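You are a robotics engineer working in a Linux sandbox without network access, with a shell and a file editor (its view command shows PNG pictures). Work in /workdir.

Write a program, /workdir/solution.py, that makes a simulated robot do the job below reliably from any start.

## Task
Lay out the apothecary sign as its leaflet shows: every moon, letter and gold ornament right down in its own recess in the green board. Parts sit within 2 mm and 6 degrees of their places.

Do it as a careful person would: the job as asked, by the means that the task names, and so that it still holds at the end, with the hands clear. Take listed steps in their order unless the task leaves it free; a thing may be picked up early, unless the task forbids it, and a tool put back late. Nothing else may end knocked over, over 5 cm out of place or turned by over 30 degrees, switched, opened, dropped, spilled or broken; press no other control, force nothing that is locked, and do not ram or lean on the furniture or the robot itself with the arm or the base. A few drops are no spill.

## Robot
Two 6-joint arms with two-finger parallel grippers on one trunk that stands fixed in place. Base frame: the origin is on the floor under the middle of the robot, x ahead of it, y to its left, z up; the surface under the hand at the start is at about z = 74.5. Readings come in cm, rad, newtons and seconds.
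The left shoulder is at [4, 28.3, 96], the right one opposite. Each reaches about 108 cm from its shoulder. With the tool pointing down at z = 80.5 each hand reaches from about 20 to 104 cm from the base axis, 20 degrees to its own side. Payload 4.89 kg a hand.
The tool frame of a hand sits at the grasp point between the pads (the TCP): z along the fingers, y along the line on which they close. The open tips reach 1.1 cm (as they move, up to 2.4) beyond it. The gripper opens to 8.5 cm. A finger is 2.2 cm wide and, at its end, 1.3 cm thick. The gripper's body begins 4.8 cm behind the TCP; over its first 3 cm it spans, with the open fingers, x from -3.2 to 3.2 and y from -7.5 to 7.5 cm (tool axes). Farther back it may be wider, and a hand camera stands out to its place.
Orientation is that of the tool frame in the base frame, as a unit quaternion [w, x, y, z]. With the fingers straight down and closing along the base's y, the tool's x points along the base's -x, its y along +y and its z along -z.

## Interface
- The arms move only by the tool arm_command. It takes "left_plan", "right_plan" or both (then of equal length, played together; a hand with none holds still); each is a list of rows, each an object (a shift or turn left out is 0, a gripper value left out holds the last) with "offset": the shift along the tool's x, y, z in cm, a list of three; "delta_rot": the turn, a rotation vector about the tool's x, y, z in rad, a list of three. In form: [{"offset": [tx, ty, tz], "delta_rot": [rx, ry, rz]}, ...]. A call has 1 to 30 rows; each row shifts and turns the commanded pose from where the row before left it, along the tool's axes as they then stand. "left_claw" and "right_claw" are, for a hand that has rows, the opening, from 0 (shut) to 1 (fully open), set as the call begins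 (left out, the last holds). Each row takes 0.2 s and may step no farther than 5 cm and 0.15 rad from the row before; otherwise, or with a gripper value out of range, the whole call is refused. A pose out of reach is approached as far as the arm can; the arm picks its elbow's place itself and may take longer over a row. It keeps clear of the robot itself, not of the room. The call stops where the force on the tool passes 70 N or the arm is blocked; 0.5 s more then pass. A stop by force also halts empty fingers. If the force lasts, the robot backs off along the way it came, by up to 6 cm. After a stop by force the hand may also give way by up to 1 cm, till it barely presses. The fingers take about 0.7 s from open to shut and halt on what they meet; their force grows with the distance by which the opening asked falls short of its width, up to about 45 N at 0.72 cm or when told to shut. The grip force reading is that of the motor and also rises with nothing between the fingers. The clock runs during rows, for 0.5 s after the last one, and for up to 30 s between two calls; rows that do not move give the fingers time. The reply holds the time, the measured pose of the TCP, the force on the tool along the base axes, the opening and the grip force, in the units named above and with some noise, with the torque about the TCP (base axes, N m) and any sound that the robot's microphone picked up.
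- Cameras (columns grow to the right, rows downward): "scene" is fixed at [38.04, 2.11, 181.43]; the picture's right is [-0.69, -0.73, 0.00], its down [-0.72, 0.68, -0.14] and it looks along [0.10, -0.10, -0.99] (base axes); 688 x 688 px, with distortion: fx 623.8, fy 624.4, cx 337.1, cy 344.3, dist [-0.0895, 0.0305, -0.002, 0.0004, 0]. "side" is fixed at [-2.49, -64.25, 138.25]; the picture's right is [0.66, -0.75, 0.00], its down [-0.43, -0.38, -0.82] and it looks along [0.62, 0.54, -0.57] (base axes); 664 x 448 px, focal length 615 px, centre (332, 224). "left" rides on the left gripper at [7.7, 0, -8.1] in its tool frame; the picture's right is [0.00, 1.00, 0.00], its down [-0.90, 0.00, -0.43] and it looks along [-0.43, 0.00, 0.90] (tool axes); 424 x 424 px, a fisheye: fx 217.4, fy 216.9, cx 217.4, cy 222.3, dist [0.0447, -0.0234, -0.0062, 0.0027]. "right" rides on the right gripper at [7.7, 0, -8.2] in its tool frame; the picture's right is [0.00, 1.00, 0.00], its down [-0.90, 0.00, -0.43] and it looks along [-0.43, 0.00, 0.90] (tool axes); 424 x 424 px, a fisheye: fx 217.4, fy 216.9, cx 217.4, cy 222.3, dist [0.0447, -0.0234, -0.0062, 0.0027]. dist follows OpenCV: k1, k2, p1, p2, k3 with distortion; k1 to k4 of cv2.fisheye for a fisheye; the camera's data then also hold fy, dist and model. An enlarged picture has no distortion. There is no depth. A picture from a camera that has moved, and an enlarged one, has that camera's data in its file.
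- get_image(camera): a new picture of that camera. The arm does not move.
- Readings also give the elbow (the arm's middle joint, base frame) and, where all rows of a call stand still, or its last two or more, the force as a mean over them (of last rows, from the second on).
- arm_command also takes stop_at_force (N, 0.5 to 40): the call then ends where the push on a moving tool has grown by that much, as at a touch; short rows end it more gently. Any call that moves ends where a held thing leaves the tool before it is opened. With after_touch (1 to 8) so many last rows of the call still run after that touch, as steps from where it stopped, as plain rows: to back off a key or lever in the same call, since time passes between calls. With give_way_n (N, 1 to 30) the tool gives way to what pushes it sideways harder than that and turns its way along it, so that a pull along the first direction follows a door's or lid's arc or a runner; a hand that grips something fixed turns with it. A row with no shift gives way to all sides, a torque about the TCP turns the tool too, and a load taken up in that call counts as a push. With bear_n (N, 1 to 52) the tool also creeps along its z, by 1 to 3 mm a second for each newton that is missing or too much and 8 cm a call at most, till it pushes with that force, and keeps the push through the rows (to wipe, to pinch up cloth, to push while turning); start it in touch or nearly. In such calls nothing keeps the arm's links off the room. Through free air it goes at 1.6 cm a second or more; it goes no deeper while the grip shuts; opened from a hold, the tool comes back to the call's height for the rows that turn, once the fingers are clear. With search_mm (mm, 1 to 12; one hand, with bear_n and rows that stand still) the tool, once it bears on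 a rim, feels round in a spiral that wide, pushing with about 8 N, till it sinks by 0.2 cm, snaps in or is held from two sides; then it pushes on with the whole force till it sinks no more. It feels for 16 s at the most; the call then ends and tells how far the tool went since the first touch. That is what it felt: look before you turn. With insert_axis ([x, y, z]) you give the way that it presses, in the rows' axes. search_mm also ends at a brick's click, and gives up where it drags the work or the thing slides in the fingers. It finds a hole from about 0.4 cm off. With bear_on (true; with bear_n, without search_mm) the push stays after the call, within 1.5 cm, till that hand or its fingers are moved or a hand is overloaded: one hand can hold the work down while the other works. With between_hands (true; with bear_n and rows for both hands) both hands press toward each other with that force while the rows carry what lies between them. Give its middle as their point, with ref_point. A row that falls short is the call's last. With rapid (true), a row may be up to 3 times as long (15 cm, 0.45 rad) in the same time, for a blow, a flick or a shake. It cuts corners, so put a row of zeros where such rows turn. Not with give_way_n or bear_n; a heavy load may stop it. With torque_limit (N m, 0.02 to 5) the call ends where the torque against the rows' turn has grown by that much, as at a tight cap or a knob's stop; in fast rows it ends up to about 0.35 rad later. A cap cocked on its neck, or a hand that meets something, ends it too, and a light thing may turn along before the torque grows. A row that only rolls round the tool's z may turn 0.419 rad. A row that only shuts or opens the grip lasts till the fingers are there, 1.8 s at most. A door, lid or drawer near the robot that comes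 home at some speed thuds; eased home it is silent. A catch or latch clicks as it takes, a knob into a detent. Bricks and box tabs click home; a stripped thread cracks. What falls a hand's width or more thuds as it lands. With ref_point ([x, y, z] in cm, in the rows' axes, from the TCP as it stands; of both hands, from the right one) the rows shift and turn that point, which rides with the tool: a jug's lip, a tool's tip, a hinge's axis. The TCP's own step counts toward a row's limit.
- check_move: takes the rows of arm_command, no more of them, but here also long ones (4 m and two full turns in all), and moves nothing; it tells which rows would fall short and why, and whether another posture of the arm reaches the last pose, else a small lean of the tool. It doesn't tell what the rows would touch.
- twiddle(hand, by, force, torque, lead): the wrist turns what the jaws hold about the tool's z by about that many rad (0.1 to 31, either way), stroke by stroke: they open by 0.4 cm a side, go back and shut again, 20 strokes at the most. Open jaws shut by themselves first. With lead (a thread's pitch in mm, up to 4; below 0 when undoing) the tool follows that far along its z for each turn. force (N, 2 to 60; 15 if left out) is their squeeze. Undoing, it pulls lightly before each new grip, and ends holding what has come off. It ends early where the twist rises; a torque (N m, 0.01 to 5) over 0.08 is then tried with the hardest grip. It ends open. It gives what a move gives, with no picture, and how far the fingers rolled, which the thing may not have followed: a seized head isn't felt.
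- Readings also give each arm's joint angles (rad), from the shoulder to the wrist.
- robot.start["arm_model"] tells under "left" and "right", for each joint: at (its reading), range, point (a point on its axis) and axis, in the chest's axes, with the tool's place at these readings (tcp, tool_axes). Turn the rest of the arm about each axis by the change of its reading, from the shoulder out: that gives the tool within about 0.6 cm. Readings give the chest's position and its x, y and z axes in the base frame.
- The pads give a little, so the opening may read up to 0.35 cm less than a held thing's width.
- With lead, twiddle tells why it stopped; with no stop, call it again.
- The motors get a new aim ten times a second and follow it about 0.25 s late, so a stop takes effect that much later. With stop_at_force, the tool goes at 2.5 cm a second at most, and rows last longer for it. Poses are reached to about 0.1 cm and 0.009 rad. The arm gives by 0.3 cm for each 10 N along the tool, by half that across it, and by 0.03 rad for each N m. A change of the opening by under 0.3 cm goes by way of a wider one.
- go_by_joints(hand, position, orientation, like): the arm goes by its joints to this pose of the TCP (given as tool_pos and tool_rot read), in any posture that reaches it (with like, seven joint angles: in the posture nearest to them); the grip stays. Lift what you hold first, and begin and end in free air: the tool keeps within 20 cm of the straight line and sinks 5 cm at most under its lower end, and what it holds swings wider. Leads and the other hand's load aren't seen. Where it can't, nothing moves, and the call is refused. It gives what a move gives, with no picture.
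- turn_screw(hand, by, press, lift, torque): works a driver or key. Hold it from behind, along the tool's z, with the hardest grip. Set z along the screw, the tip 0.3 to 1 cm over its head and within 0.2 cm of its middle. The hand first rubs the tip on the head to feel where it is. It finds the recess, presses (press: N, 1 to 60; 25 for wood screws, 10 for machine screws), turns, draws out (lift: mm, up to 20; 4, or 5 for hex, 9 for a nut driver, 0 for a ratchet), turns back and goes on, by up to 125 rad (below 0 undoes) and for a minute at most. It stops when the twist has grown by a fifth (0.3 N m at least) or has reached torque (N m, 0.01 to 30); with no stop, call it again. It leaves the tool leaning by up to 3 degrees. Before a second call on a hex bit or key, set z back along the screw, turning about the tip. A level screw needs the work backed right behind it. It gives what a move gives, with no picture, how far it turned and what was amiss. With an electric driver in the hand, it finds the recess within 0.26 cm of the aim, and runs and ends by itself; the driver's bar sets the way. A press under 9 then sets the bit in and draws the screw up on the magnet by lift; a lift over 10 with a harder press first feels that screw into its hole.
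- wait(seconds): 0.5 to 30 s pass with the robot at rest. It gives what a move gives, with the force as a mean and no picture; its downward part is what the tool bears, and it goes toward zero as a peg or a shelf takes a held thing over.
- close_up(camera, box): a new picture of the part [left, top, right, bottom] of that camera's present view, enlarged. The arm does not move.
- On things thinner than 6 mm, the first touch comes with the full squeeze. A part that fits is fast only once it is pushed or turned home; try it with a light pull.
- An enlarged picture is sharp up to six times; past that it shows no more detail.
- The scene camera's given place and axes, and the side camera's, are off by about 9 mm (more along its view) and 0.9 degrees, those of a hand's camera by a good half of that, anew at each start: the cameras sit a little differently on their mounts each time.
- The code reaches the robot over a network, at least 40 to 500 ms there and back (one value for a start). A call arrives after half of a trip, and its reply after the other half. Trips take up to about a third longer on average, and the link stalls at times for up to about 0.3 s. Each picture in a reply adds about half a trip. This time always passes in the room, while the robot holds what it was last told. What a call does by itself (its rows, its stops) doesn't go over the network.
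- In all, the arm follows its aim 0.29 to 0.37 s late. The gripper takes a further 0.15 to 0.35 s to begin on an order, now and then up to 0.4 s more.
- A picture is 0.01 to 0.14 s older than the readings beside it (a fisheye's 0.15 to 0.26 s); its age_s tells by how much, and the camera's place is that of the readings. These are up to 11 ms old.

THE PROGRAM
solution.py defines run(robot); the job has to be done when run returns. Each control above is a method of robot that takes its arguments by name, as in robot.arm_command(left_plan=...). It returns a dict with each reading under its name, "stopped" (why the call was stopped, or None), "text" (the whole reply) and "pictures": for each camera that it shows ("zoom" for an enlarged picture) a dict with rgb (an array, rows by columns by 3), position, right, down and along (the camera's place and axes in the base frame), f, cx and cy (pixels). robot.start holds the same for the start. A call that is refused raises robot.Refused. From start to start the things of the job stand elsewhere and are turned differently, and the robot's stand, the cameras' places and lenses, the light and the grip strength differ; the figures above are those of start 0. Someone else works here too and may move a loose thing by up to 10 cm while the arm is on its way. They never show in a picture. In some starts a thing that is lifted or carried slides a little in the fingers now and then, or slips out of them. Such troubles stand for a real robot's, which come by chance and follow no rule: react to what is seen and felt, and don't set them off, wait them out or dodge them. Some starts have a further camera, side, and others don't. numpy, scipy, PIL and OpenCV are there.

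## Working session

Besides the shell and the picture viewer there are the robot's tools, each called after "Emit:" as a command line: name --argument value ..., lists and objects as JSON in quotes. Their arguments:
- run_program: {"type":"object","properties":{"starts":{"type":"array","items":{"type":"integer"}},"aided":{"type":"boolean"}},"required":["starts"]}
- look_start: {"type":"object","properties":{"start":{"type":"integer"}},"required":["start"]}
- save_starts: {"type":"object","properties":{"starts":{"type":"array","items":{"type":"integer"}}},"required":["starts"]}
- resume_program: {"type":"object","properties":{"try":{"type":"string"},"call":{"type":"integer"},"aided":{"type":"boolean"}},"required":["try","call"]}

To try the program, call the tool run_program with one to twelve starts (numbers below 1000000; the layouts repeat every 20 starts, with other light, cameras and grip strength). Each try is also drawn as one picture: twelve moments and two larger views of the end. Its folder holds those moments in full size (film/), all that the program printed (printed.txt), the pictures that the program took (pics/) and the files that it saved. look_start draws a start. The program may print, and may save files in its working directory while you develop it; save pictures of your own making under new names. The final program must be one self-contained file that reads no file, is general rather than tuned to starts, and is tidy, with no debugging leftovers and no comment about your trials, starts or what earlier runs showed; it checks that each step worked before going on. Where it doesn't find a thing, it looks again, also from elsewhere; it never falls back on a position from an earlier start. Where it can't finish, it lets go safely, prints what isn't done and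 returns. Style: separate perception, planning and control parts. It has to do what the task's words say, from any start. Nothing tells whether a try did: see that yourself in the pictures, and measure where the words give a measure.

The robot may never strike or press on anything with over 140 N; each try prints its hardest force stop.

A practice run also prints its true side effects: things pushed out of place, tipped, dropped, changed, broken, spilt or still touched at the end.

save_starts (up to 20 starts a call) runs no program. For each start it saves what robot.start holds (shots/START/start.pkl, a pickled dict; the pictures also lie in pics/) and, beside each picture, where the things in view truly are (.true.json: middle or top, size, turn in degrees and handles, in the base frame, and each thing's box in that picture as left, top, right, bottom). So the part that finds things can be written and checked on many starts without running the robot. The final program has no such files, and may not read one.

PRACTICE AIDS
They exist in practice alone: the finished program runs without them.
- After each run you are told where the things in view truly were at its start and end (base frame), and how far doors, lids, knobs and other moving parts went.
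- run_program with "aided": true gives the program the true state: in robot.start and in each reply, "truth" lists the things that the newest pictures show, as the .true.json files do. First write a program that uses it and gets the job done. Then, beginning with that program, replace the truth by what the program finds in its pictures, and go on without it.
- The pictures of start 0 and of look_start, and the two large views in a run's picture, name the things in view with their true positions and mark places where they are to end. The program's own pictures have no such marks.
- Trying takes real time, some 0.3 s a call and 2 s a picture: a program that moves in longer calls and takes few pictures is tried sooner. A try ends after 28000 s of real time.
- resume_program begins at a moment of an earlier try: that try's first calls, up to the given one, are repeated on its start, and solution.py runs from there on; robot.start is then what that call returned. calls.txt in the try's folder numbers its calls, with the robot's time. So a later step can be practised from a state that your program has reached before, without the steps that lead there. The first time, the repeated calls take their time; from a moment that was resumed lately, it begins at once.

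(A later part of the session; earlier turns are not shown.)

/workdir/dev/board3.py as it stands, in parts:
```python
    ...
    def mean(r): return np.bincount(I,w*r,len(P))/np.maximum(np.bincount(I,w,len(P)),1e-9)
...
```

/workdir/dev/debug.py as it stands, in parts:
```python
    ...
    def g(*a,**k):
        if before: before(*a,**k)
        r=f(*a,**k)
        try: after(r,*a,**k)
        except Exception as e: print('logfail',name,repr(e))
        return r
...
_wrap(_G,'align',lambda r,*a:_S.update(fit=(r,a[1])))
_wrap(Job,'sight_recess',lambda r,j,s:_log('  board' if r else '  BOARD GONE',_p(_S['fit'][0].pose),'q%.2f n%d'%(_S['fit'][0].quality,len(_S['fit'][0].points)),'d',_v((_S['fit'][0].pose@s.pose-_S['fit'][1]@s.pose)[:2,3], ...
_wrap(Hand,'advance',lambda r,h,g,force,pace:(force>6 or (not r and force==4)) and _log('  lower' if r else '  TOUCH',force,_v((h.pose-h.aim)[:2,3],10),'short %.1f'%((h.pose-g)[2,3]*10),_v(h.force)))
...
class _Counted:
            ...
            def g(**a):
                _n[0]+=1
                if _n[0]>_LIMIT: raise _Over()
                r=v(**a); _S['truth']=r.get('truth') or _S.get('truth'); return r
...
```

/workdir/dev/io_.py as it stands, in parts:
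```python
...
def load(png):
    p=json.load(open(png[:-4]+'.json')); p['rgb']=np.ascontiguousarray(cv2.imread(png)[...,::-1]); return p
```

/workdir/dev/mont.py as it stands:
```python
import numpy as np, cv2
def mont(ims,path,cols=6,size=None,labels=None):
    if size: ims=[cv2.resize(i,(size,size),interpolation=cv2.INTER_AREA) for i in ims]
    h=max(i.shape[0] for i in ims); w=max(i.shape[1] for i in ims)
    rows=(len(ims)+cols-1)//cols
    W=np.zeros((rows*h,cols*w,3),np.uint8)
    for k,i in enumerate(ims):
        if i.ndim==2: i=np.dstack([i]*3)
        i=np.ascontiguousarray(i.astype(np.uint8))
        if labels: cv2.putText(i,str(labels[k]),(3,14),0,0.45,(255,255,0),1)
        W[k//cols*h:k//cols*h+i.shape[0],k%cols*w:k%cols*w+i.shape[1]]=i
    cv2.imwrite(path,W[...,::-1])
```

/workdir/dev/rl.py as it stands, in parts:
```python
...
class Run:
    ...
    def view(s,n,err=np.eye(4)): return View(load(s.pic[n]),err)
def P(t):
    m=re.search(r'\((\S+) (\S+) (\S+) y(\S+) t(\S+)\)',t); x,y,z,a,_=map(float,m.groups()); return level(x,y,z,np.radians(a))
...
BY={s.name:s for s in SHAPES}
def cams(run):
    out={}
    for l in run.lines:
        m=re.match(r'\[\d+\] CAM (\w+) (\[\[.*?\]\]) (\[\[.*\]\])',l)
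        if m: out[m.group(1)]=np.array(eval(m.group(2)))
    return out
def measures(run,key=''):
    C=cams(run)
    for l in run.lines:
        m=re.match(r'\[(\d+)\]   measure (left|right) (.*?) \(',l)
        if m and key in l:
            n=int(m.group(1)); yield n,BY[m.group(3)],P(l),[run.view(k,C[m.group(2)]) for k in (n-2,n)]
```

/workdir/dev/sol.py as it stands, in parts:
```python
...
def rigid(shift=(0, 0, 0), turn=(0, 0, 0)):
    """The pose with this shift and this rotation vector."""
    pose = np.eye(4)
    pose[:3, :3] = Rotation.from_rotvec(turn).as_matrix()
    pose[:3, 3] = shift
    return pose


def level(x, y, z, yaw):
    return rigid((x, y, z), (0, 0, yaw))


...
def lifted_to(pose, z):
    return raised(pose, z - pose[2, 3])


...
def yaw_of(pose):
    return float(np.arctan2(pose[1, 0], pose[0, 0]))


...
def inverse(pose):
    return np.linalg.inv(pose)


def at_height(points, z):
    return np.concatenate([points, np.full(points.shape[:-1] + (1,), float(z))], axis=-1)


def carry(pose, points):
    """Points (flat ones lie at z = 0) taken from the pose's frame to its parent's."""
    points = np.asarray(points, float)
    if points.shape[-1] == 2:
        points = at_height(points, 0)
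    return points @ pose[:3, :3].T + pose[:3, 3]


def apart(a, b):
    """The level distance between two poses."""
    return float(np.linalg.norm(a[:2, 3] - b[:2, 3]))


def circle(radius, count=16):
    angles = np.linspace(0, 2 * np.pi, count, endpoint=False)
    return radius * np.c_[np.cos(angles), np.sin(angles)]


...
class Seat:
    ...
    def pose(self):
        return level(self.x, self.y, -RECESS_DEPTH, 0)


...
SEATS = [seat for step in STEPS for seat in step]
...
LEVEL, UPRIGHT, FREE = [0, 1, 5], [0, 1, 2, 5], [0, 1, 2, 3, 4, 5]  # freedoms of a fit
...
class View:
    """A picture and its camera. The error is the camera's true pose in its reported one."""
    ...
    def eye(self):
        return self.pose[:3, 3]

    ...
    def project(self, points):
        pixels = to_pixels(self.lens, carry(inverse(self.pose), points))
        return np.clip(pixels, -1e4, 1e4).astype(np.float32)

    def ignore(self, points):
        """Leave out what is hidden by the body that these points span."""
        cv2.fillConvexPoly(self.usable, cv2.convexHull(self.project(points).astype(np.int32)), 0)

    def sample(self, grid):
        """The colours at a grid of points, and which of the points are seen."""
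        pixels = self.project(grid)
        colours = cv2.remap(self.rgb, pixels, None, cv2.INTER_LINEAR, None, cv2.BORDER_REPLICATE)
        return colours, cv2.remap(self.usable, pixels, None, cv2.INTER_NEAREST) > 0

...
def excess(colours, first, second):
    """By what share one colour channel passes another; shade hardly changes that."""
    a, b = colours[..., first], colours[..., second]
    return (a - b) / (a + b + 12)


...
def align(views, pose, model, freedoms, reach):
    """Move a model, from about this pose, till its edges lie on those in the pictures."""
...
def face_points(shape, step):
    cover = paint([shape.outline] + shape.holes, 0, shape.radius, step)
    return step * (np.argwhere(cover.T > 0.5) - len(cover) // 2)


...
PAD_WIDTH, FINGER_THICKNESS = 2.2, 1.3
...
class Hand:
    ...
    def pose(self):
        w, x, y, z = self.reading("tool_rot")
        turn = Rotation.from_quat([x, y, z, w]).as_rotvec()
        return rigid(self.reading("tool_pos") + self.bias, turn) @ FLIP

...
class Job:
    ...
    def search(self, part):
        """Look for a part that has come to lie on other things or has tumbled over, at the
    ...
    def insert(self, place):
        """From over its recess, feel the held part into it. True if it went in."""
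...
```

```bash
cd /workdir; cat > dev/t43.py <<'EOF'
# collect recess sightings
from rl import *
import pickle
out=[]
for d in sorted(glob.glob('runs/03[234]_*')):
    r=Run(d[5:]); C=cams(r); M={}
    for l in r.lines:
        m=re.match(r'\[\d+\] CAM (\w+) (\[\[.*?\]\]) (\[\[.*\]\])',l)
        if m: M[m.group(1)]=np.array(eval(m.group(3)))
    filled=[]; board=None; seen=set()
    for l in r.lines:
        n=int(re.match(r'\[(\d+)\]',l).group(1))
        if ' calib ' in l: board=P(l); ref=board
        m=re.match(r'\[\d+\] PLAN (.*?) \(.*?\) (left|right) g(\(.*?\)) w(\S+)',l)
        if m: shape,side,g,w=BY[m.group(1)],m.group(2),P(m.group(3)),float(m.group(4))
        m=re.match(r'\[(\d+)\]   measure (left|right) (.*?) \(',l)
        if m: last=(BY[m.group(3)],P(l))
        if l.endswith(' seated'):
            s=min([s for s in SEATS if s.shape is last[0]],key=lambda s:apart(ref@s.pose,last[1])); filled.append(SEATS.index(s))
        if '  board (' in l or 'BOARD GONE' in l:
            key=(shape.name,len(filled),side)
            if 'GONE' in l and key in seen: continue
            seen.add(key)
            q=float(re.search(r' q(\S+)',l).group(1))
            out.append(dict(run=d[5:],n=n,file=r.pic[n],err=C[side],mount=M[side],shape=shape.name,g=g,w=w,filled=list(filled),ref=ref,fit=P(l),q=q))
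pickle.dump(out,open('dev/sights.pkl','wb')); print(len(out))
EOF
timeout 300 python3 dev/t43.py
cat > dev/t44.py <<'EOF'
from rl import *
import pickle
S_=pickle.load(open('dev/sights.pkl','rb'))
def mk(s):
    v=View(load(s['file']),s['err']); shape=BY[s['shape']]
    held=carry(inverse(s['g']),1.1*shape.body); wide=s['w']/2+FINGER_THICKNESS+0.3
    corners=np.array([(-1.4, wide, -2.7), (1.4, wide, -2.7), (-2.2, wide + 3, 1),(-3.5, 7.5, 4.8), (3.5, 7.5, 4.8)])
    v.ignore(carry(v.reported@inverse(s['mount']),np.concatenate([corners,corners*[1,-1,1],held])))
    empty=[x for i,x in enumerate(SEATS) if i not in s['filled']]
    ray=v.pose[:3,:3]@np.array([(v.rgb.shape[1]/2-v.lens['cx'])/v.lens['f'],(v.rgb.shape[0]/2-v.lens['cy'])/v.lens['f'],1]); c=v.eye+ray*(s['ref'][2,3]-v.eye[2])/ray[2]
    seat=min([x for x in empty if x.shape is shape] or SEATS,key=lambda x:apart(s['ref']@x.pose,rigid(c)))
    return v,empty,seat
class Rel(BoardEdges):
    a,b=0.01,0.1
    def tones(self,colours,colour):
        return (colours*colour[:,None]).sum(-1)/(self.a*colours.mean((1,2))[:,None]+self.b)
def variant(a,b):
    return type('V',(Rel,),dict(a=a,b=b))
if __name__=='__main__':
    V={'abs':BoardEdges,'r.01,.1':variant(.01,.1),'r.006,.1':variant(.006,.1)}
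    rng=np.random.default_rng(0); res={k:[] for k in V}
    for s in S_[int(sys.argv[1])::2]:
        v,empty,seat=mk(s); ref=lifted_to(s['ref'],s['fit'][2,3])
        offs=[]
        for dist in (1.0,2,4,8):
            a=rng.uniform(0,6.28); offs.append(rigid((dist*np.cos(a),dist*np.sin(a),0))@ref@level(0,0,0,rng.normal(0,0.02*dist)))
        for k,M in V.items():
            m=M(empty); f=align([v],ref,m,LEVEL,0.6); neg=[align([v],o,m,LEVEL,0.6) for o in offs]
            neg=[(g.quality,apart(g.pose@seat.pose,f.pose@seat.pose),apart(g.pose@seat.pose,o@seat.pose),len(g.points)) for g,o in zip(neg,offs)]
            res[k].append((s['run'],s['n'],s['q'],f.quality,len(f.points),(f.pose@seat.pose-ref@seat.pose)[:2,3],np.degrees(yaw_of(inverse(ref)@f.pose)),neg,v.rgb.mean()))
    pickle.dump(res,open(f'/tmp/res{sys.argv[1]}.pkl','wb'))
EOF
(timeout 550 python3 dev/t44.py 0 & timeout 550 python3 dev/t44.py 1; wait); ls -la /tmp/res?.pkl
```

```text
572
-rw-r--r-- 1 agent agent 213479 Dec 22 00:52 /tmp/res0.pkl
-rw-r--r-- 1 agent agent 213500 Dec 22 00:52 /tmp/res1.pkl
```

```bash
cd /workdir; cat > dev/t45.py <<'EOF'
import pickle,numpy as np
np.set_printoptions(suppress=True,precision=2,linewidth=200)
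A,B=[pickle.load(open(f'/tmp/res{i}.pkl','rb')) for i in (0,1)]
base=None
for k in A:
    R=A[k]+B[k]; q=np.array([r[3] for r in R]); d=np.array([r[5] for r in R])*10
    if base is None: base=d
    neg=np.array([[n for n in r[7]] for r in R])
    print(k,'q pct',np.percentile(q,[0,1,5,50,95]),'rms',np.sqrt((d**2).mean(0)),'max',np.linalg.norm(d,axis=1).max(),'diff from abs',np.percentile(np.linalg.norm(d-base,axis=1),[50,95,100]), 'yaw',np.std([r[6] for r in R]).round(2))
    for j in range(4):
        wrong=neg[:,j,1]>0.12
        print('   neg',j,wrong.sum(),np.percentile(neg[wrong,j,0],[50,90,95,99,100]))
    print('  low',[(r[0][9:],r[1],r[2],round(r[3],2),r[4],round(r[8])) for r in sorted(R,key=lambda r:r[3])[:10]])
EOF
python3 dev/t45.py
```

```text
abs q pct [0.49 0.55 0.63 0.72 0.82] rms [0.7  0.62] max 3.890999333917523 diff from abs [0. 0. 0.] yaw 0.22
   neg 0 283 [0.21 0.29 0.37 0.48 0.55]
   neg 1 569 [0.14 0.23 0.26 0.35 0.5 ]
   neg 2 572 [0.11 0.17 0.2  0.27 0.35]
   neg 3 572 [0.11 0.16 0.18 0.23 0.5 ]
  low [('226', 300, 0.49, 0.49, 292, 39), ('226', 767, 0.5, 0.5, 81, 43), ('54', 372, 0.52, 0.52, 118, 92), ('226', 606, 0.52, 0.52, 245, 42), ('226', 256, 0.54, 0.54, 323, 39), ('226', 676, 0.54, 0.54, 94, 39), ('226', 216, 0.55, 0.55, 311, 40), ('111', 257, 0.56, 0.56, 288, 76), ('226', 281, 0.57, 0.57, 348, 41), ('117', 254, 0.58, 0.58, 267, 60)]
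r.01,.1 q pct [0.49 0.71 0.73 0.78 0.84] rms [0.71 0.71] max 6.7539037989225355 diff from abs [0.01 0.06 6.24] yaw 0.24
   neg 0 294 [0.23 0.31 0.4  0.57 0.77]
   neg 1 569 [0.15 0.25 0.28 0.38 0.5 ]
   neg 2 572 [0.12 0.18 0.22 0.3  0.38]
   neg 3 572 [0.12 0.17 0.19 0.24 0.43]
  low [('226', 736, 0.7, 0.49, 93, 89), ('235', 449, 0.65, 0.54, 117, 86), ('54', 372, 0.52, 0.54, 119, 92), ('104', 373, 0.67, 0.55, 109, 93), ('214', 406, 0.67, 0.56, 105, 83), ('111', 257, 0.56, 0.71, 288, 76), ('113', 379, 0.65, 0.71, 239, 99), ('41', 393, 0.7, 0.72, 217, 113), ('111', 277, 0.59, 0.72, 239, 78), ('108', 354, 0.64, 0.72, 287, 82)]
r.006,.1 q pct [0.54 0.77 0.79 0.84 0.89] rms [0.71 0.71] max 6.703717910967235 diff from abs [0.01 0.06 6.19] yaw 0.24
   neg 0 285 [0.26 0.39 0.46 0.55 0.82]
   neg 1 569 [0.18 0.28 0.32 0.41 0.55]
   neg 2 572 [0.15 0.21 0.25 0.35 0.43]
   neg 3 572 [0.14 0.21 0.23 0.28 0.48]
  low [('226', 736, 0.7, 0.54, 93, 89), ('54', 372, 0.52, 0.58, 119, 92), ('235', 449, 0.65, 0.59, 117, 86), ('104', 373, 0.67, 0.6, 110, 93), ('214', 406, 0.67, 0.6, 105, 83), ('226', 606, 0.52, 0.77, 245, 42), ('111', 257, 0.56, 0.77, 288, 76), ('203', 353, 0.65, 0.78, 104, 99), ('226', 300, 0.49, 0.78, 292, 39), ('236', 317, 0.66, 0.78, 294, 90)]
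```

```bash
cd /workdir; cat > dev/t46.py <<'EOF'
from t44 import *
from mont import mont
ims=[];lab=[]
M=variant(.006,.1)
for s in S_:
    if (s['run'][9:],s['n']) in [('226',736),('54',372),('235',449),('104',373),('214',406),('203',353)]:
        v,empty,seat=mk(s); ref=lifted_to(s['ref'],s['fit'][2,3]); m=M(empty)
        f=align([v],ref,m,LEVEL,0.6); g=align([v],s['fit'],m,LEVEL,0.6)
        print(s['run'],s['n'],s['shape'],seat.shape.name,len(empty),pp(ref),pp(s['fit']),pp(f.pose),round(f.quality,2),pp(g.pose),round(g.quality,2))
        im=np.asarray(v.lens['rgb']).copy(); im[v.usable==0]//=2
        uv=v.project(carry(f.pose,f.points)).round().astype(int)
        for u in uv: cv2.circle(im,tuple(map(int,u)),1,(255,0,255),-1)
        ims.append(im); lab.append(f"{s['run'][9:]} {s['n']}")
mont(ims,'/tmp/m.png',3,450,lab)
EOF
python3 dev/t46.py
```

```text
032_start54 372 gold crest gold crest 3 (68.28 6.15 75.62 y-102.1 t0.0) (68.54 5.94 75.62 y-102.7 t0.0) (68.54 5.94 75.62 y-102.7 t0.0) 0.58 (68.54 5.94 75.62 y-102.7 t0.0) 0.58
033_start104 373 gold crest gold crest 3 (56.20 2.51 75.59 y-90.2 t0.0) (56.30 2.47 75.59 y-89.9 t0.0) (56.51 2.38 75.59 y-90.8 t0.0) 0.6 (56.50 2.38 75.59 y-90.8 t0.0) 0.6
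034_start203 353 gold crest gold crest 3 (56.18 -2.49 75.60 y-90.3 t0.0) (56.14 -2.45 75.60 y-90.6 t0.0) (56.13 -2.45 75.60 y-90.5 t0.0) 0.78 (56.13 -2.45 75.60 y-90.5 t0.0) 0.78
034_start214 406 gold crest gold crest 3 (68.35 6.21 75.62 y-102.0 t0.0) (68.40 6.24 75.62 y-102.0 t0.0) (68.63 6.15 75.62 y-103.5 t0.0) 0.6 (68.63 6.15 75.62 y-103.4 t0.0) 0.6
034_start226 736 right gold scroll right gold scroll 2 (50.30 4.88 75.63 y-91.3 t0.0) (50.31 4.80 75.63 y-91.0 t0.0) (50.10 4.08 75.63 y-89.9 t0.0) 0.54 (50.10 4.08 75.63 y-89.9 t0.0) 0.54
034_start235 449 gold crest gold crest 3 (51.24 7.55 75.62 y-90.1 t0.0) (51.17 7.57 75.62 y-90.3 t0.0) (51.37 7.44 75.62 y-90.9 t0.0) 0.59 (51.37 7.44 75.62 y-90.9 t0.0) 0.58
```

View /tmp/m.png

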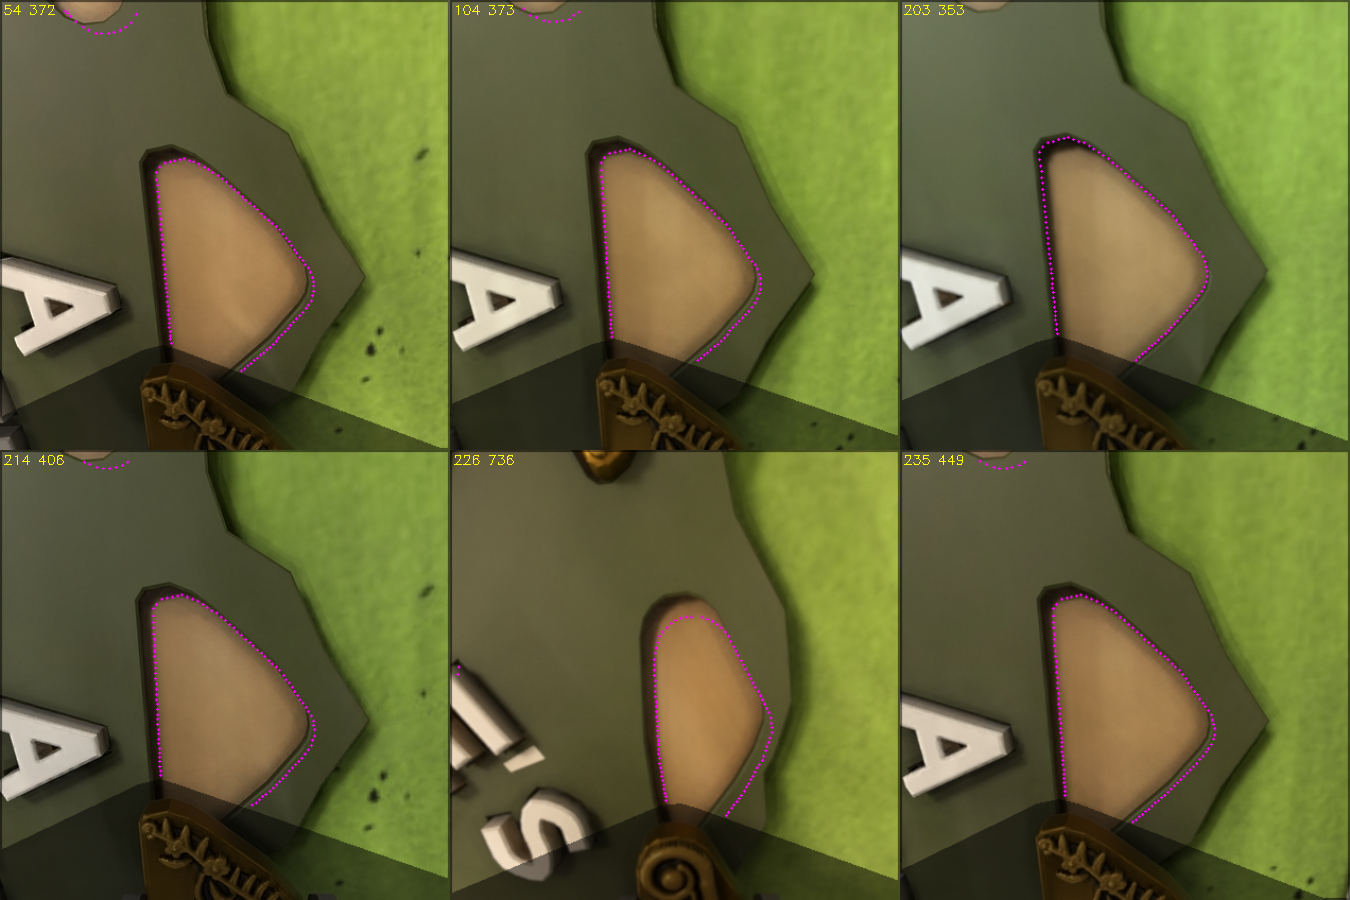

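```bash
cd /workdir; cat > dev/t47.py <<'EOF'
from t44 import *
class Pix(BoardEdges):
    mix=1.0
    def tones(self,colours,colour):
        light=colours.mean(-1); wood=(colour[:,2]==0)[:,None]
        mean=light.mean(1,keepdims=True)
        light=np.where(wood,self.mix*light+(1-self.mix)*mean,mean)
        return (colours*colour[:,None]).sum(-1)/(0.006*light+0.1)
def pv(m): return type('V',(Pix,),dict(mix=m))
def one(v,p,m): return align([v],p,m,LEVEL,0.6)
def two(v,p,m): return max((align([v],p,m,LEVEL,r) for r in (0.25,0.6)),key=lambda f:f.quality)
if __name__=='__main__':
    V={'abs':(BoardEdges,one),'rel two':(variant(.006,.1),two),'pix':(pv(1),one),'pix.5':(pv(.5),one),'pix two':(pv(1),two),'pix.5 two':(pv(.5),two)}
    rng=np.random.default_rng(0); res={k:[] for k in V}
    for s in S_[int(sys.argv[1])::2]:
        v,empty,seat=mk(s); ref=lifted_to(s['ref'],s['fit'][2,3])
        offs=[]
        for dist in (0.3,1.0,2,4):
            a=rng.uniform(0,6.28); offs.append(rigid((dist*np.cos(a),dist*np.sin(a),0))@ref@seat.pose@level(0,0,0,rng.normal(0,0.02*dist))@inverse(seat.pose))
        hand=v.reported@inverse(s['mount'])
        for k,(M,fn) in V.items():
            m=M(empty); f=fn(v,ref,m); neg=[fn(v,o,m) for o in offs]
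            neg=[(g.quality,apart(g.pose@seat.pose,f.pose@seat.pose),apart(g.pose@seat.pose,o@seat.pose),len(g.points)) for g,o in zip(neg,offs)]
            res[k].append((s['run'],s['n'],s['q'],f.quality,len(f.points),(hand[:3,:3].T@(f.pose@seat.pose-ref@seat.pose)[:3,3])[:2],np.degrees(yaw_of(inverse(ref)@f.pose)),neg,v.rgb.mean()))
    pickle.dump(res,open(f'/tmp/res{sys.argv[1]}.pkl','wb'))
EOF
(timeout 550 python3 dev/t47.py 0 & timeout 550 python3 dev/t47.py 1; wait); sed -i "s/'rms',/'mean',d.mean(0),'rms',/" dev/t45.py; sed -i "s/np.percentile(neg\[wrong,j,0\],\[50,90,95,99,100\])/np.percentile(neg[wrong,j,0],[50,90,95,99,100]) if wrong.any() else ''/; s/\[:10\]/[:5]/" dev/t45.py; python3 dev/t45.py
```

```text
abs q pct [0.49 0.55 0.63 0.72 0.82] mean [-0.1  0.1] rms [0.7  0.62] max 3.890999333917523 diff from abs [0. 0. 0.] yaw 0.22
   neg 0 283 [0.21 0.29 0.37 0.48 0.55]
   neg 1 569 [0.14 0.23 0.26 0.35 0.5 ]
   neg 2 572 [0.11 0.17 0.2  0.27 0.35]
   neg 3 572 [0.11 0.16 0.18 0.23 0.5 ]
  low [('226', 300, 0.49, 0.49, 292, 39), ('226', 767, 0.5, 0.5, 81, 43), ('54', 372, 0.52, 0.52, 118, 92), ('226', 606, 0.52, 0.52, 245, 42), ('226', 256, 0.54, 0.54, 323, 39)]
r.01,.1 q pct [0.49 0.71 0.73 0.78 0.84] mean [-0.09  0.08] rms [0.71 0.71] max 6.7539037989225355 diff from abs [0.01 0.06 6.24] yaw 0.24
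   neg 0 294 [0.23 0.31 0.4  0.57 0.77]
   neg 1 569 [0.15 0.25 0.28 0.38 0.5 ]
   neg 2 572 [0.12 0.18 0.22 0.3  0.38]
   neg 3 572 [0.12 0.17 0.19 0.24 0.43]
  low [('226', 736, 0.7, 0.49, 93, 89), ('235', 449, 0.65, 0.54, 117, 86), ('54', 372, 0.52, 0.54, 119, 92), ('104', 373, 0.67, 0.55, 109, 93), ('214', 406, 0.67, 0.56, 105, 83)]
r.006,.1 q pct [0.54 0.77 0.79 0.84 0.89] mean [-0.09  0.08] rms [0.71 0.71] max 6.703717910967235 diff from abs [0.01 0.06 6.19] yaw 0.24
   neg 0 285 [0.26 0.39 0.46 0.55 0.82]
   neg 1 569 [0.18 0.28 0.32 0.41 0.55]
   neg 2 572 [0.15 0.21 0.25 0.35 0.43]
   neg 3 572 [0.14 0.21 0.23 0.28 0.48]
  low [('226', 736, 0.7, 0.54, 93, 89), ('54', 372, 0.52, 0.58, 119, 92), ('235', 449, 0.65, 0.59, 117, 86), ('104', 373, 0.67, 0.6, 110, 93), ('214', 406, 0.67, 0.6, 105, 83)]
```

```bash
cd /workdir; export OMP_NUM_THREADS=1 OPENBLAS_NUM_THREADS=1; rm /tmp/res?.pkl; sed -i "s/for dist in (0.3,1.0,2,4)/for dist in (0.3,1.2)/; s/V={'abs':(BoardEdges,one),'rel two':(variant(.006,.1),two),'pix':(pv(1),one),'pix.5':(pv(.5),one),'pix two':(pv(1),two),'pix.5 two':(pv(.5),two)}/V={'abs':(BoardEdges,one),'rel two':(variant(.006,.1),two),'pix':(pv(1),one),'pix.5':(pv(.5),one)}/" dev/t47.py; sed -i 's/for j in range(4)/for j in range(neg.shape[1])/' dev/t45.py; time (timeout 560 python3 dev/t47.py 0 & timeout 560 python3 dev/t47.py 1; wait); python3 dev/t45.py
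```

```text
abs q pct [0.49 0.55 0.63 0.72 0.82] mean [0.17 0.28] rms [0.61 0.7 ] max 3.8909941553642224 diff from abs [0. 0. 0.] yaw 0.22
   neg 0 1 [0.69 0.69 0.69 0.69 0.69]
   neg 1 453 [0.19 0.27 0.33 0.42 0.46]
  low [('226', 300, 0.49, 0.49, 292, 39), ('226', 767, 0.5, 0.5, 81, 43), ('54', 372, 0.52, 0.52, 118, 92), ('226', 606, 0.52, 0.52, 245, 42), ('226', 256, 0.54, 0.54, 323, 39)]
rel two q pct [0.77 0.78 0.79 0.84 0.89] mean [0.17 0.27] rms [0.61 0.69] max 3.818597427826447 diff from abs [0.01 0.07 3.62] yaw 0.22
   neg 0 3 [0.6 0.6 0.6 0.6 0.6]
   neg 1 468 [0.25 0.33 0.4  0.51 0.58]
  low [('226', 606, 0.52, 0.77, 245, 42), ('111', 257, 0.56, 0.77, 288, 76), ('226', 300, 0.49, 0.78, 292, 39), ('236', 317, 0.66, 0.78, 294, 90), ('108', 354, 0.64, 0.78, 287, 82)]
pix q pct [0.58 0.61 0.65 0.76 0.84] mean [0.19 0.28] rms [0.65 0.7 ] max 3.80482234623891 diff from abs [0.11 0.4  3.68] yaw 0.25
   neg 0 0 
   neg 1 468 [0.21 0.28 0.31 0.41 0.53]
  low [('54', 313, 0.68, 0.58, 242, 85), ('47', 254, 0.69, 0.59, 287, 97), ('20', 234, 0.75, 0.59, 440, 114), ('54', 282, 0.67, 0.59, 289, 89), ('47', 195, 0.7, 0.61, 428, 102)]
pix.5 q pct [0.74 0.74 0.76 0.81 0.88] mean [0.19 0.27] rms [0.63 0.69] max 3.8186089501246285 diff from abs [0.06 0.18 3.62] yaw 0.24
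   neg 0 0 
   neg 1 456 [0.23 0.31 0.33 0.43 0.52]
  low [('41', 315, 0.65, 0.74, 417, 88), ('41', 393, 0.7, 0.74, 217, 113), ('41', 452, 0.72, 0.74, 105, 114), ('207', 282, 0.64, 0.74, 288, 82), ('205', 390, 0.71, 0.74, 101, 89)]
real	3m18.169s
user	6m24.598s
sys	0m6.974s
```

```bash
cd /workdir; export OMP_NUM_THREADS=1 OPENBLAS_NUM_THREADS=1; cat > dev/t48.py <<'EOF'
from rl import *
for d in sorted(glob.glob('runs/03[234]_*')):
    r=Run(d[5:]); C=cams(r); B={'left':[],'right':[]}
    for l in r.lines:
        m=re.match(r'\[(\d+)\]   measure (left|right) (.*?) \(',l)
        if m and not BY[m.group(3)].gold:
            n=int(m.group(1)); sh=BY[m.group(3)]; pose=P(l)
            for k in (n-2,n):
                if k not in r.pic: continue
                v=r.view(k,C[m.group(2)]); pts=carry(pose,at_height(face_points(sh,0.2),sh.height))
                c,_=v.sample(pts[None]); c=np.median(c[0],0); B[m.group(2)].append((c.mean(),excess(c,0,1),excess(c,1,2),float(l.split()[-1])))
    print(d[5:],*['| %s min %3.0f med %3.0f max %3.0f rg %.2f gb %.2f lmin %.2f'%(k[0],np.min(b[:,0]),np.median(b[:,0]),np.max(b[:,0]),np.median(b[:,1]),np.median(b[:,2]),b[:,3].min()) for k,b in ((k,np.array(b)) for k,b in B.items()) if len(b)])
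EOF
timeout 500 python3 dev/t48.py
```

```text
032_start20 | l min 185 med 235 max 248 rg 0.04 gb 0.05 lmin 0.90 | r min 143 med 180 max 223 rg 0.04 gb 0.05 lmin 0.84
032_start41 | l min 145 med 218 max 251 rg -0.00 gb 0.01 lmin 0.86 | r min 141 med 215 max 245 rg 0.00 gb 0.01 lmin 0.89
032_start42 | l min 153 med 213 max 253 rg 0.01 gb 0.02 lmin 0.88 | r min 139 med 198 max 217 rg 0.02 gb 0.02 lmin 0.76
032_start43 | l min 130 med 182 max 202 rg 0.00 gb 0.02 lmin 0.89 | r min 136 med 192 max 230 rg 0.02 gb 0.01 lmin 0.82
032_start45 | l min 153 med 216 max 246 rg 0.01 gb 0.03 lmin 0.86 | r min 179 med 234 max 255 rg 0.01 gb 0.03 lmin 0.91
032_start47 | l min 151 med 203 max 221 rg 0.05 gb 0.07 lmin 0.86 | r min 161 med 225 max 243 rg 0.02 gb 0.05 lmin 0.82
032_start49 | l min 142 med 184 max 211 rg 0.01 gb 0.03 lmin 0.89 | r min 136 med 180 max 209 rg 0.02 gb 0.04 lmin 0.88
032_start54 | l min 160 med 219 max 238 rg 0.03 gb 0.05 lmin 0.77 | r min 131 med 185 max 239 rg 0.03 gb 0.05 lmin 0.88
033_start100 | l min 185 med 248 max 255 rg -0.00 gb 0.01 lmin 0.89 | r min 139 med 202 max 246 rg 0.01 gb 0.02 lmin 0.87
033_start104 | l min 149 med 211 max 240 rg 0.02 gb 0.06 lmin 0.87 | r min 150 med 198 max 233 rg 0.03 gb 0.06 lmin 0.81
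033_start106 | l min 130 med 201 max 216 rg -0.02 gb 0.04 lmin 0.87 | r min 119 med 167 max 206 rg 0.02 gb 0.06 lmin 0.89
033_start108 | l min 166 med 216 max 237 rg -0.00 gb 0.02 lmin 0.92 | r min 152 med 188 max 240 rg 0.00 gb 0.02 lmin 0.90
033_start110 | l min 168 med 207 max 238 rg 0.01 gb 0.02 lmin 0.88 | r min 128 med 175 max 195 rg 0.03 gb 0.04 lmin 0.81
033_start111 | l min 154 med 196 max 221 rg 0.00 gb 0.02 lmin 0.91 | r min 143 med 196 max 231 rg 0.02 gb 0.03 lmin 0.89
033_start112 | l min 140 med 194 max 231 rg 0.02 gb 0.02 lmin 0.87 | r min 123 med 172 max 198 rg 0.01 gb 0.02 lmin 0.85
033_start113 | l min 143 med 209 max 236 rg -0.01 gb 0.02 lmin 0.89 | r min 158 med 223 max 252 rg 0.00 gb 0.03 lmin 0.86
033_start115 | l min 145 med 206 max 238 rg 0.01 gb 0.04 lmin 0.88 | r min 130 med 174 max 199 rg 0.02 gb 0.04 lmin 0.86
033_start116 | l min 127 med 184 max 249 rg 0.00 gb 0.05 lmin 0.86 | r min 126 med 179 max 200 rg 0.02 gb 0.04 lmin 0.91
033_start117 | l min 118 med 187 max 242 rg 0.02 gb 0.04 lmin 0.81 | r min 111 med 155 max 197 rg 0.02 gb 0.03 lmin 0.84
033_start118 | l min 114 med 198 max 237 rg 0.00 gb 0.03 lmin 0.84 | r min 129 med 182 max 225 rg 0.00 gb 0.02 lmin 0.89
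034_start201 | l min 168 med 227 max 248 rg 0.01 gb 0.06 lmin 0.90 | r min 180 med 246 max 255 rg 0.00 gb 0.03 lmin 0.90
034_start202 | l min 138 med 182 max 199 rg 0.03 gb 0.04 lmin 0.85 | r min 119 med 162 max 204 rg 0.03 gb 0.03 lmin 0.87
034_start203 | l min 160 med 221 max 245 rg -0.00 gb 0.02 lmin 0.89 | r min 177 med 236 max 255 rg -0.00 gb 0.02 lmin 0.88
034_start205 | l min 162 med 208 max 243 rg 0.02 gb 0.03 lmin 0.89 | r min 147 med 204 max 230 rg 0.00 gb 0.01 lmin 0.91
034_start207 | l min 140 med 186 max 210 rg 0.02 gb 0.04 lmin 0.89 | r min 161 med 216 max 246 rg 0.01 gb 0.03 lmin 0.79
034_start209 | l min 159 med 229 max 252 rg 0.01 gb 0.03 lmin 0.85 | r min 161 med 220 max 241 rg 0.02 gb 0.04 lmin 0.87
034_start214 | l min 153 med 200 max 229 rg 0.02 gb 0.03 lmin 0.86 | r min 143 med 198 max 223 rg 0.02 gb 0.03 lmin 0.92
034_start219 | l min 177 med 215 max 229 rg 0.01 gb 0.01 lmin 0.89 | r min 200 med 226 max 251 rg 0.01 gb 0.01 lmin 0.88
034_start226 | l min 159 med 211 max 230 rg 0.05 gb 0.07 lmin 0.91 | r min  80 med  97 max 130 rg 0.03 gb 0.05 lmin 0.86
034_start228 | l min 167 med 208 max 237 rg 0.02 gb 0.02 lmin 0.82 | r min 131 med 177 max 201 rg -0.00 gb 0.01 lmin 0.86
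034_start235 | l min 139 med 203 max 221 rg 0.03 gb 0.05 lmin 0.85 | r min 134 med 154 max 212 rg 0.02 gb 0.06 lmin 0.87
034_start236 | l min 165 med 227 max 250 rg 0.01 gb 0.03 lmin 0.87 | r min 144 med 184 max 215 rg 0.02 gb 0.04 lmin 0.89
```

```bash
cd /workdir; export OMP_NUM_THREADS=1 OPENBLAS_NUM_THREADS=1; cat > dev/t49.py <<'EOF'
from rl import *
for d in sorted(glob.glob('runs/03[34]_*')):
    r=Run(d[5:]); ks=sorted(r.pic); out=[]
    cal=[int(re.match(r'\[(\d+)\]',l).group(1)) for l in r.lines if ' calib ' in l]
    for side,n in zip(('left','right'),cal):
        vs=[cv2.imread(r.pic[k]).mean(-1) for k in [k for k in ks if k<=n][-6:]]
        s=cv2.imread(f'{d}/pics/000_{side}.png').mean(-1)
        out.append('| %s start mean %3.0f p99 %3.0f  calib mean %3.0f p95 %3.0f p99 %3.0f'%(side[0],s.mean(),np.percentile(s,99),np.mean([v.mean() for v in vs]),np.mean([np.percentile(v,95) for v in vs]),np.mean([np.percentile(v,99) for v in vs])))
    s=cv2.imread(f'{d}/pics/000_scene.png').mean(-1)
    print(d[5:],*out,'scene %3.0f %3.0f'%(s.mean(),np.percentile(s,99)))
EOF
timeout 500 python3 dev/t49.py; python3 - <<'EOF'
import sys; sys.path.insert(0,'dev')
from mont import mont
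import cv2
mont([cv2.imread(f'runs/034_start226/pics/000_{s}.png')[...,::-1] for s in('left','right','scene')],'/tmp/m.png',3,420,['l','r','s'])
EOF
```

```text
033_start100 | l start mean 117 p99 240  calib mean 124 p95 217 p99 251 | r start mean  99 p99 189  calib mean 107 p95 187 p99 221 scene 124 224
033_start104 | l start mean 108 p99 222  calib mean 100 p95 180 p99 220 | r start mean 101 p99 207  calib mean  98 p95 177 p99 219 scene 103 180
033_start106 | l start mean  94 p99 190  calib mean  91 p95 172 p99 205 | r start mean  84 p99 185  calib mean  83 p95 147 p99 193 scene  92 165
033_start108 | l start mean 100 p99 209  calib mean 101 p95 179 p99 219 | r start mean 100 p99 221  calib mean 100 p95 177 p99 220 scene 104 191
033_start110 | l start mean  99 p99 221  calib mean 101 p95 187 p99 223 | r start mean  77 p99 185  calib mean  83 p95 167 p99 192 scene  96 173
033_start111 | l start mean  94 p99 186  calib mean  97 p95 169 p99 208 | r start mean  98 p99 216  calib mean  99 p95 178 p99 211 scene 100 190
033_start112 | l start mean  85 p99 186  calib mean  94 p95 165 p99 204 | r start mean  85 p99 193  calib mean  88 p95 156 p99 196 scene  98 173
033_start113 | l start mean 103 p99 207  calib mean 102 p95 183 p99 215 | r start mean 110 p99 240  calib mean 113 p95 214 p99 247 scene 115 206
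033_start115 | l start mean  97 p99 214  calib mean  98 p95 178 p99 214 | r start mean  94 p99 202  calib mean  89 p95 158 p99 205 scene 111 209
033_start116 | l start mean  93 p99 196  calib mean  93 p95 171 p99 204 | r start mean  97 p99 202  calib mean  98 p95 184 p99 214 scene 114 208
033_start117 | l start mean  90 p99 202  calib mean  90 p95 167 p99 196 | r start mean  74 p99 158  calib mean  82 p95 154 p99 180 scene  88 167
033_start118 | l start mean  99 p99 213  calib mean  94 p95 167 p99 200 | r start mean  87 p99 197  calib mean  97 p95 173 p99 201 scene 105 196
034_start201 | l start mean 112 p99 203  calib mean 111 p95 198 p99 233 | r start mean 114 p99 245  calib mean 129 p95 227 p99 253 scene 124 220
034_start202 | l start mean  94 p99 196  calib mean  88 p95 159 p99 197 | r start mean  81 p99 172  calib mean  90 p95 160 p99 193 scene  91 186
034_start203 | l start mean 115 p99 221  calib mean 110 p95 193 p99 228 | r start mean 114 p99 227  calib mean 124 p95 226 p99 250 scene 128 235
034_start205 | l start mean 107 p99 232  calib mean  97 p95 187 p99 222 | r start mean  78 p99 192  calib mean  94 p95 176 p99 213 scene 100 191
034_start207 | l start mean 103 p99 198  calib mean  92 p95 166 p99 211 | r start mean  98 p99 202  calib mean 104 p95 184 p99 224 scene  97 168
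034_start209 | l start mean 116 p99 238  calib mean 112 p95 206 p99 235 | r start mean 109 p99 240  calib mean 123 p95 228 p99 249 scene 123 219
034_start214 | l start mean  89 p99 186  calib mean  92 p95 161 p99 208 | r start mean  89 p99 187  calib mean  95 p95 168 p99 202 scene  99 191
034_start219 | l start mean 130 p99 240  calib mean 120 p95 210 p99 244 | r start mean 120 p99 252  calib mean 120 p95 219 p99 252 scene 137 244
034_start226 | l start mean  97 p99 202  calib mean 103 p95 189 p99 217 | r start mean  58 p99 136  calib mean  51 p95  94 p99 124 scene 114 224
034_start228 | l start mean  97 p99 194  calib mean  98 p95 174 p99 218 | r start mean  89 p99 198  calib mean  91 p95 163 p99 203 scene  94 185
034_start235 | l start mean  92 p99 169  calib mean  94 p95 171 p99 207 | r start mean  93 p99 209  calib mean  84 p95 150 p99 194 scene  96 186
034_start236 | l start mean 108 p99 217  calib mean 107 p95 186 p99 228 | r start mean  90 p99 195  calib mean  95 p95 171 p99 211 scene 124 222
```

View /tmp/m.png

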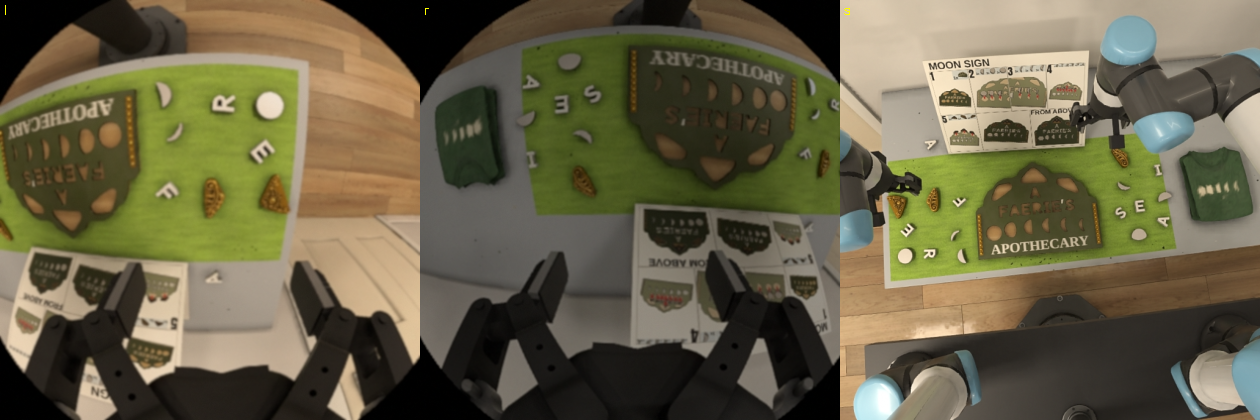

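Emit:
save_starts --starts '[300,301,302,303,304,305,306,307,308,309,310,311,312,313,314,315,316,317,318,319]'

```text
shots/300: start.pkl, pics/000_scene.true.json, pics/000_right.true.json, pics/000_left.true.json, pics/000_side.true.json
shots/301: start.pkl, pics/000_scene.true.json, pics/000_right.true.json, pics/000_left.true.json, pics/000_side.true.json
shots/302: start.pkl, pics/000_scene.true.json, pics/000_right.true.json, pics/000_left.true.json, pics/000_side.true.json
shots/303: start.pkl, pics/000_scene.true.json, pics/000_right.true.json, pics/000_left.true.json, pics/000_side.true.json
shots/304: start.pkl, pics/000_scene.true.json, pics/000_right.true.json, pics/000_left.true.json, pics/000_side.true.json
shots/305: start.pkl, pics/000_scene.true.json, pics/000_right.true.json, pics/000_left.true.json, pics/000_side.true.json
shots/306: start.pkl, pics/000_scene.true.json, pics/000_right.true.json, pics/000_left.true.json, pics/000_side.true.json
shots/307: start.pkl, pics/000_scene.true.json, pics/000_right.true.json, pics/000_left.true.json, pics/000_side.true.json
shots/308: start.pkl, pics/000_scene.true.json, pics/000_right.true.json, pics/000_left.true.json, pics/000_side.true.json
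shots/309: start.pkl, pics/000_scene.true.json, pics/000_right.true.json, pics/000_left.true.json, pics/000_side.true.json
shots/310: start.pkl, pics/000_scene.true.json, pics/000_right.true.json, pics/000_left.true.json, pics/000_side.true.json
shots/311: start.pkl, pics/000_scene.true.json, pics/000_right.true.json, pics/000_left.true.json, pics/000_side.true.json
shots/312: start.pkl, pics/000_scene.true.json, pics/000_right.true.json, pics/000_left.true.json, pics/000_side.true.json
shots/313: start.pkl, pics/000_scene.true.json, pics/000_right.true.json, pics/000_left.true.json, pics/000_side.true.json
shots/314: start.pkl, pics/000_scene.true.json, pics/000_right.true.json, pics/000_left.true.json, pics/000_side.true.json
shots/315: start.pkl, pics/000_scene.true.json, pics/000_right.true.json, pics/000_left.true.json, pics/000_side.true.json
shots/316: start.pkl, pics/000_scene.true.json, pics/000_right.true.json, pics/000_left.true.json, pics/000_side.true.json
shots/317: start.pkl, pics/000_scene.true.json, pics/000_right.true.json, pics/000_left.true.json, pics/000_side.true.json
shots/318: start.pkl, pics/000_scene.true.json, pics/000_right.true.json, pics/000_left.true.json, pics/000_side.true.json
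shots/319: start.pkl, pics/000_scene.true.json, pics/000_right.true.json, pics/000_left.true.json, pics/000_side.true.json
```

```bash
cd /workdir; cat > dev/t50.py <<'EOF'
import cv2,glob,numpy as np,re
D={}
for d in glob.glob('shots/*')+glob.glob('runs/*'):
    k=int(re.search(r'(\d+)$',d).group(1))
    if glob.glob(d+'/pics/000_left.png') and not (d.startswith('runs') and k in D): D[k]=d
rows=[]
for k,d in sorted(D.items()):
    for s in('left','right','scene'):
        im=cv2.imread(f'{d}/pics/000_{s}.png')[...,::-1].astype(np.float32); g=im.mean(-1)
        hi=(g>np.percentile(g,80))&(im.max(-1)<253)&((im.max(-1)-im.min(-1))<0.3*g)
        c=np.median(im[hi],0) if hi.any() else np.ones(3)
        n=np.abs(g-cv2.GaussianBlur(g,(0,0),1.0)); mid=(g>40)
        a=np.percentile(np.abs(cv2.Laplacian(cv2.GaussianBlur(g,(0,0),.5),cv2.CV_32F)),99.5); b=np.percentile(np.abs(cv2.Laplacian(cv2.GaussianBlur(g,(0,0),1.5),cv2.CV_32F)),99.5)
        rows.append((k,s,g.mean(),np.percentile(g,99),(im.min(-1)>250).mean()*100,(c[0]-c[1])/(c[0]+c[1]),(c[1]-c[2])/(c[1]+c[2]),np.percentile(n[mid],25),a/b))
print(len(D),'starts')
for cams in(('left','right'),('scene',)):
    R=[r for r in rows if r[1] in cams]
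    for j,name in enumerate(['mean','p99','sat','rg','gb','noise','sharp'],2):
        R.sort(key=lambda r:r[j]); f=lambda r:'%d%s:%.3g'%(r[0],r[1][0],r[j])
        print(cams[0],name,*map(f,R[:5]),'.. med %.3g ..'%R[len(R)//2][j],*map(f,R[-5:]))
EOF
timeout 300 python3 dev/t50.py
```

```text
72 starts
left mean 226r:58.2 309r:66.2 117r:73.7 110r:77.2 205r:78.3 .. med 96.8 .. 16l:122 41l:122 310l:123 5l:125 219l:130
left p99 226r:136 315l:154 117r:158 309r:161 302r:163 .. med 203 .. 5l:251 305r:251 2r:252 219r:252 310l:252
left sat 226r:0 315l:0 117r:0 309r:0 302r:0 .. med 0 .. 305r:0.452 311l:0.634 2r:0.708 219r:0.755 310l:0.777
left rg 10l:-0.0671 303r:-0.0276 302r:-0.0207 203r:-0.0179 6l:-0.0162 .. med 0.0121 .. 47l:0.041 54l:0.0412 20l:0.043 226l:0.0503 17r:0.0875
left gb 18r:-0.0267 308r:-0.0174 10l:-0.0141 300r:-0.0113 43r:-0.00971 .. med 0.0267 .. 13l:0.064 235l:0.0644 201l:0.0655 226l:0.0726 305l:0.0758
left noise 226r:0.288 300r:0.289 202r:0.293 117r:0.296 303r:0.31 .. med 0.382 .. 110l:0.455 9l:0.459 112r:0.46 42l:0.473 310l:0.487
left sharp 108l:2.2 209r:2.24 10r:2.25 226l:2.25 301r:2.29 .. med 3.85 .. 110r:5.96 15r:6.04 6r:6.07 316r:6.29 43r:6.3
scene mean 14s:80.7 309s:84.4 4s:84.7 117s:87.8 313s:89.2 .. med 104 .. 311s:129 20s:130 45s:131 41s:131 219s:137
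scene p99 14s:150 49s:162 106s:165 309s:167 117s:167 .. med 198 .. 203s:235 20s:236 6s:238 41s:244 219s:244
scene sat 14s:0 49s:0 106s:0 309s:0 117s:0 .. med 0 .. 100s:0.0461 201s:0.0627 226s:0.122 301s:0.131 219s:0.145
scene rg 100s:-0.0287 9s:-0.0241 8s:-0.019 42s:-0.0128 302s:-0.00997 .. med 0.0149 .. 226s:0.0372 54s:0.0373 13s:0.0416 307s:0.043 311s:0.0554
scene gb 100s:-0.00756 317s:-0.00621 18s:-0.00617 110s:-0.00353 42s:0 .. med 0.0254 .. 106s:0.0451 20s:0.0491 235s:0.053 307s:0.0536 226s:0.0659
scene noise 106s:0.269 8s:0.272 113s:0.277 112s:0.278 104s:0.287 .. med 0.316 .. 311s:0.359 11s:0.36 3s:0.362 301s:0.378 20s:0.394
scene sharp 5s:3.5 201s:3.61 113s:3.64 16s:3.66 41s:3.68 .. med 5.12 .. 47s:5.9 205s:5.94 14s:5.98 302s:6.01 118s:6.08
```

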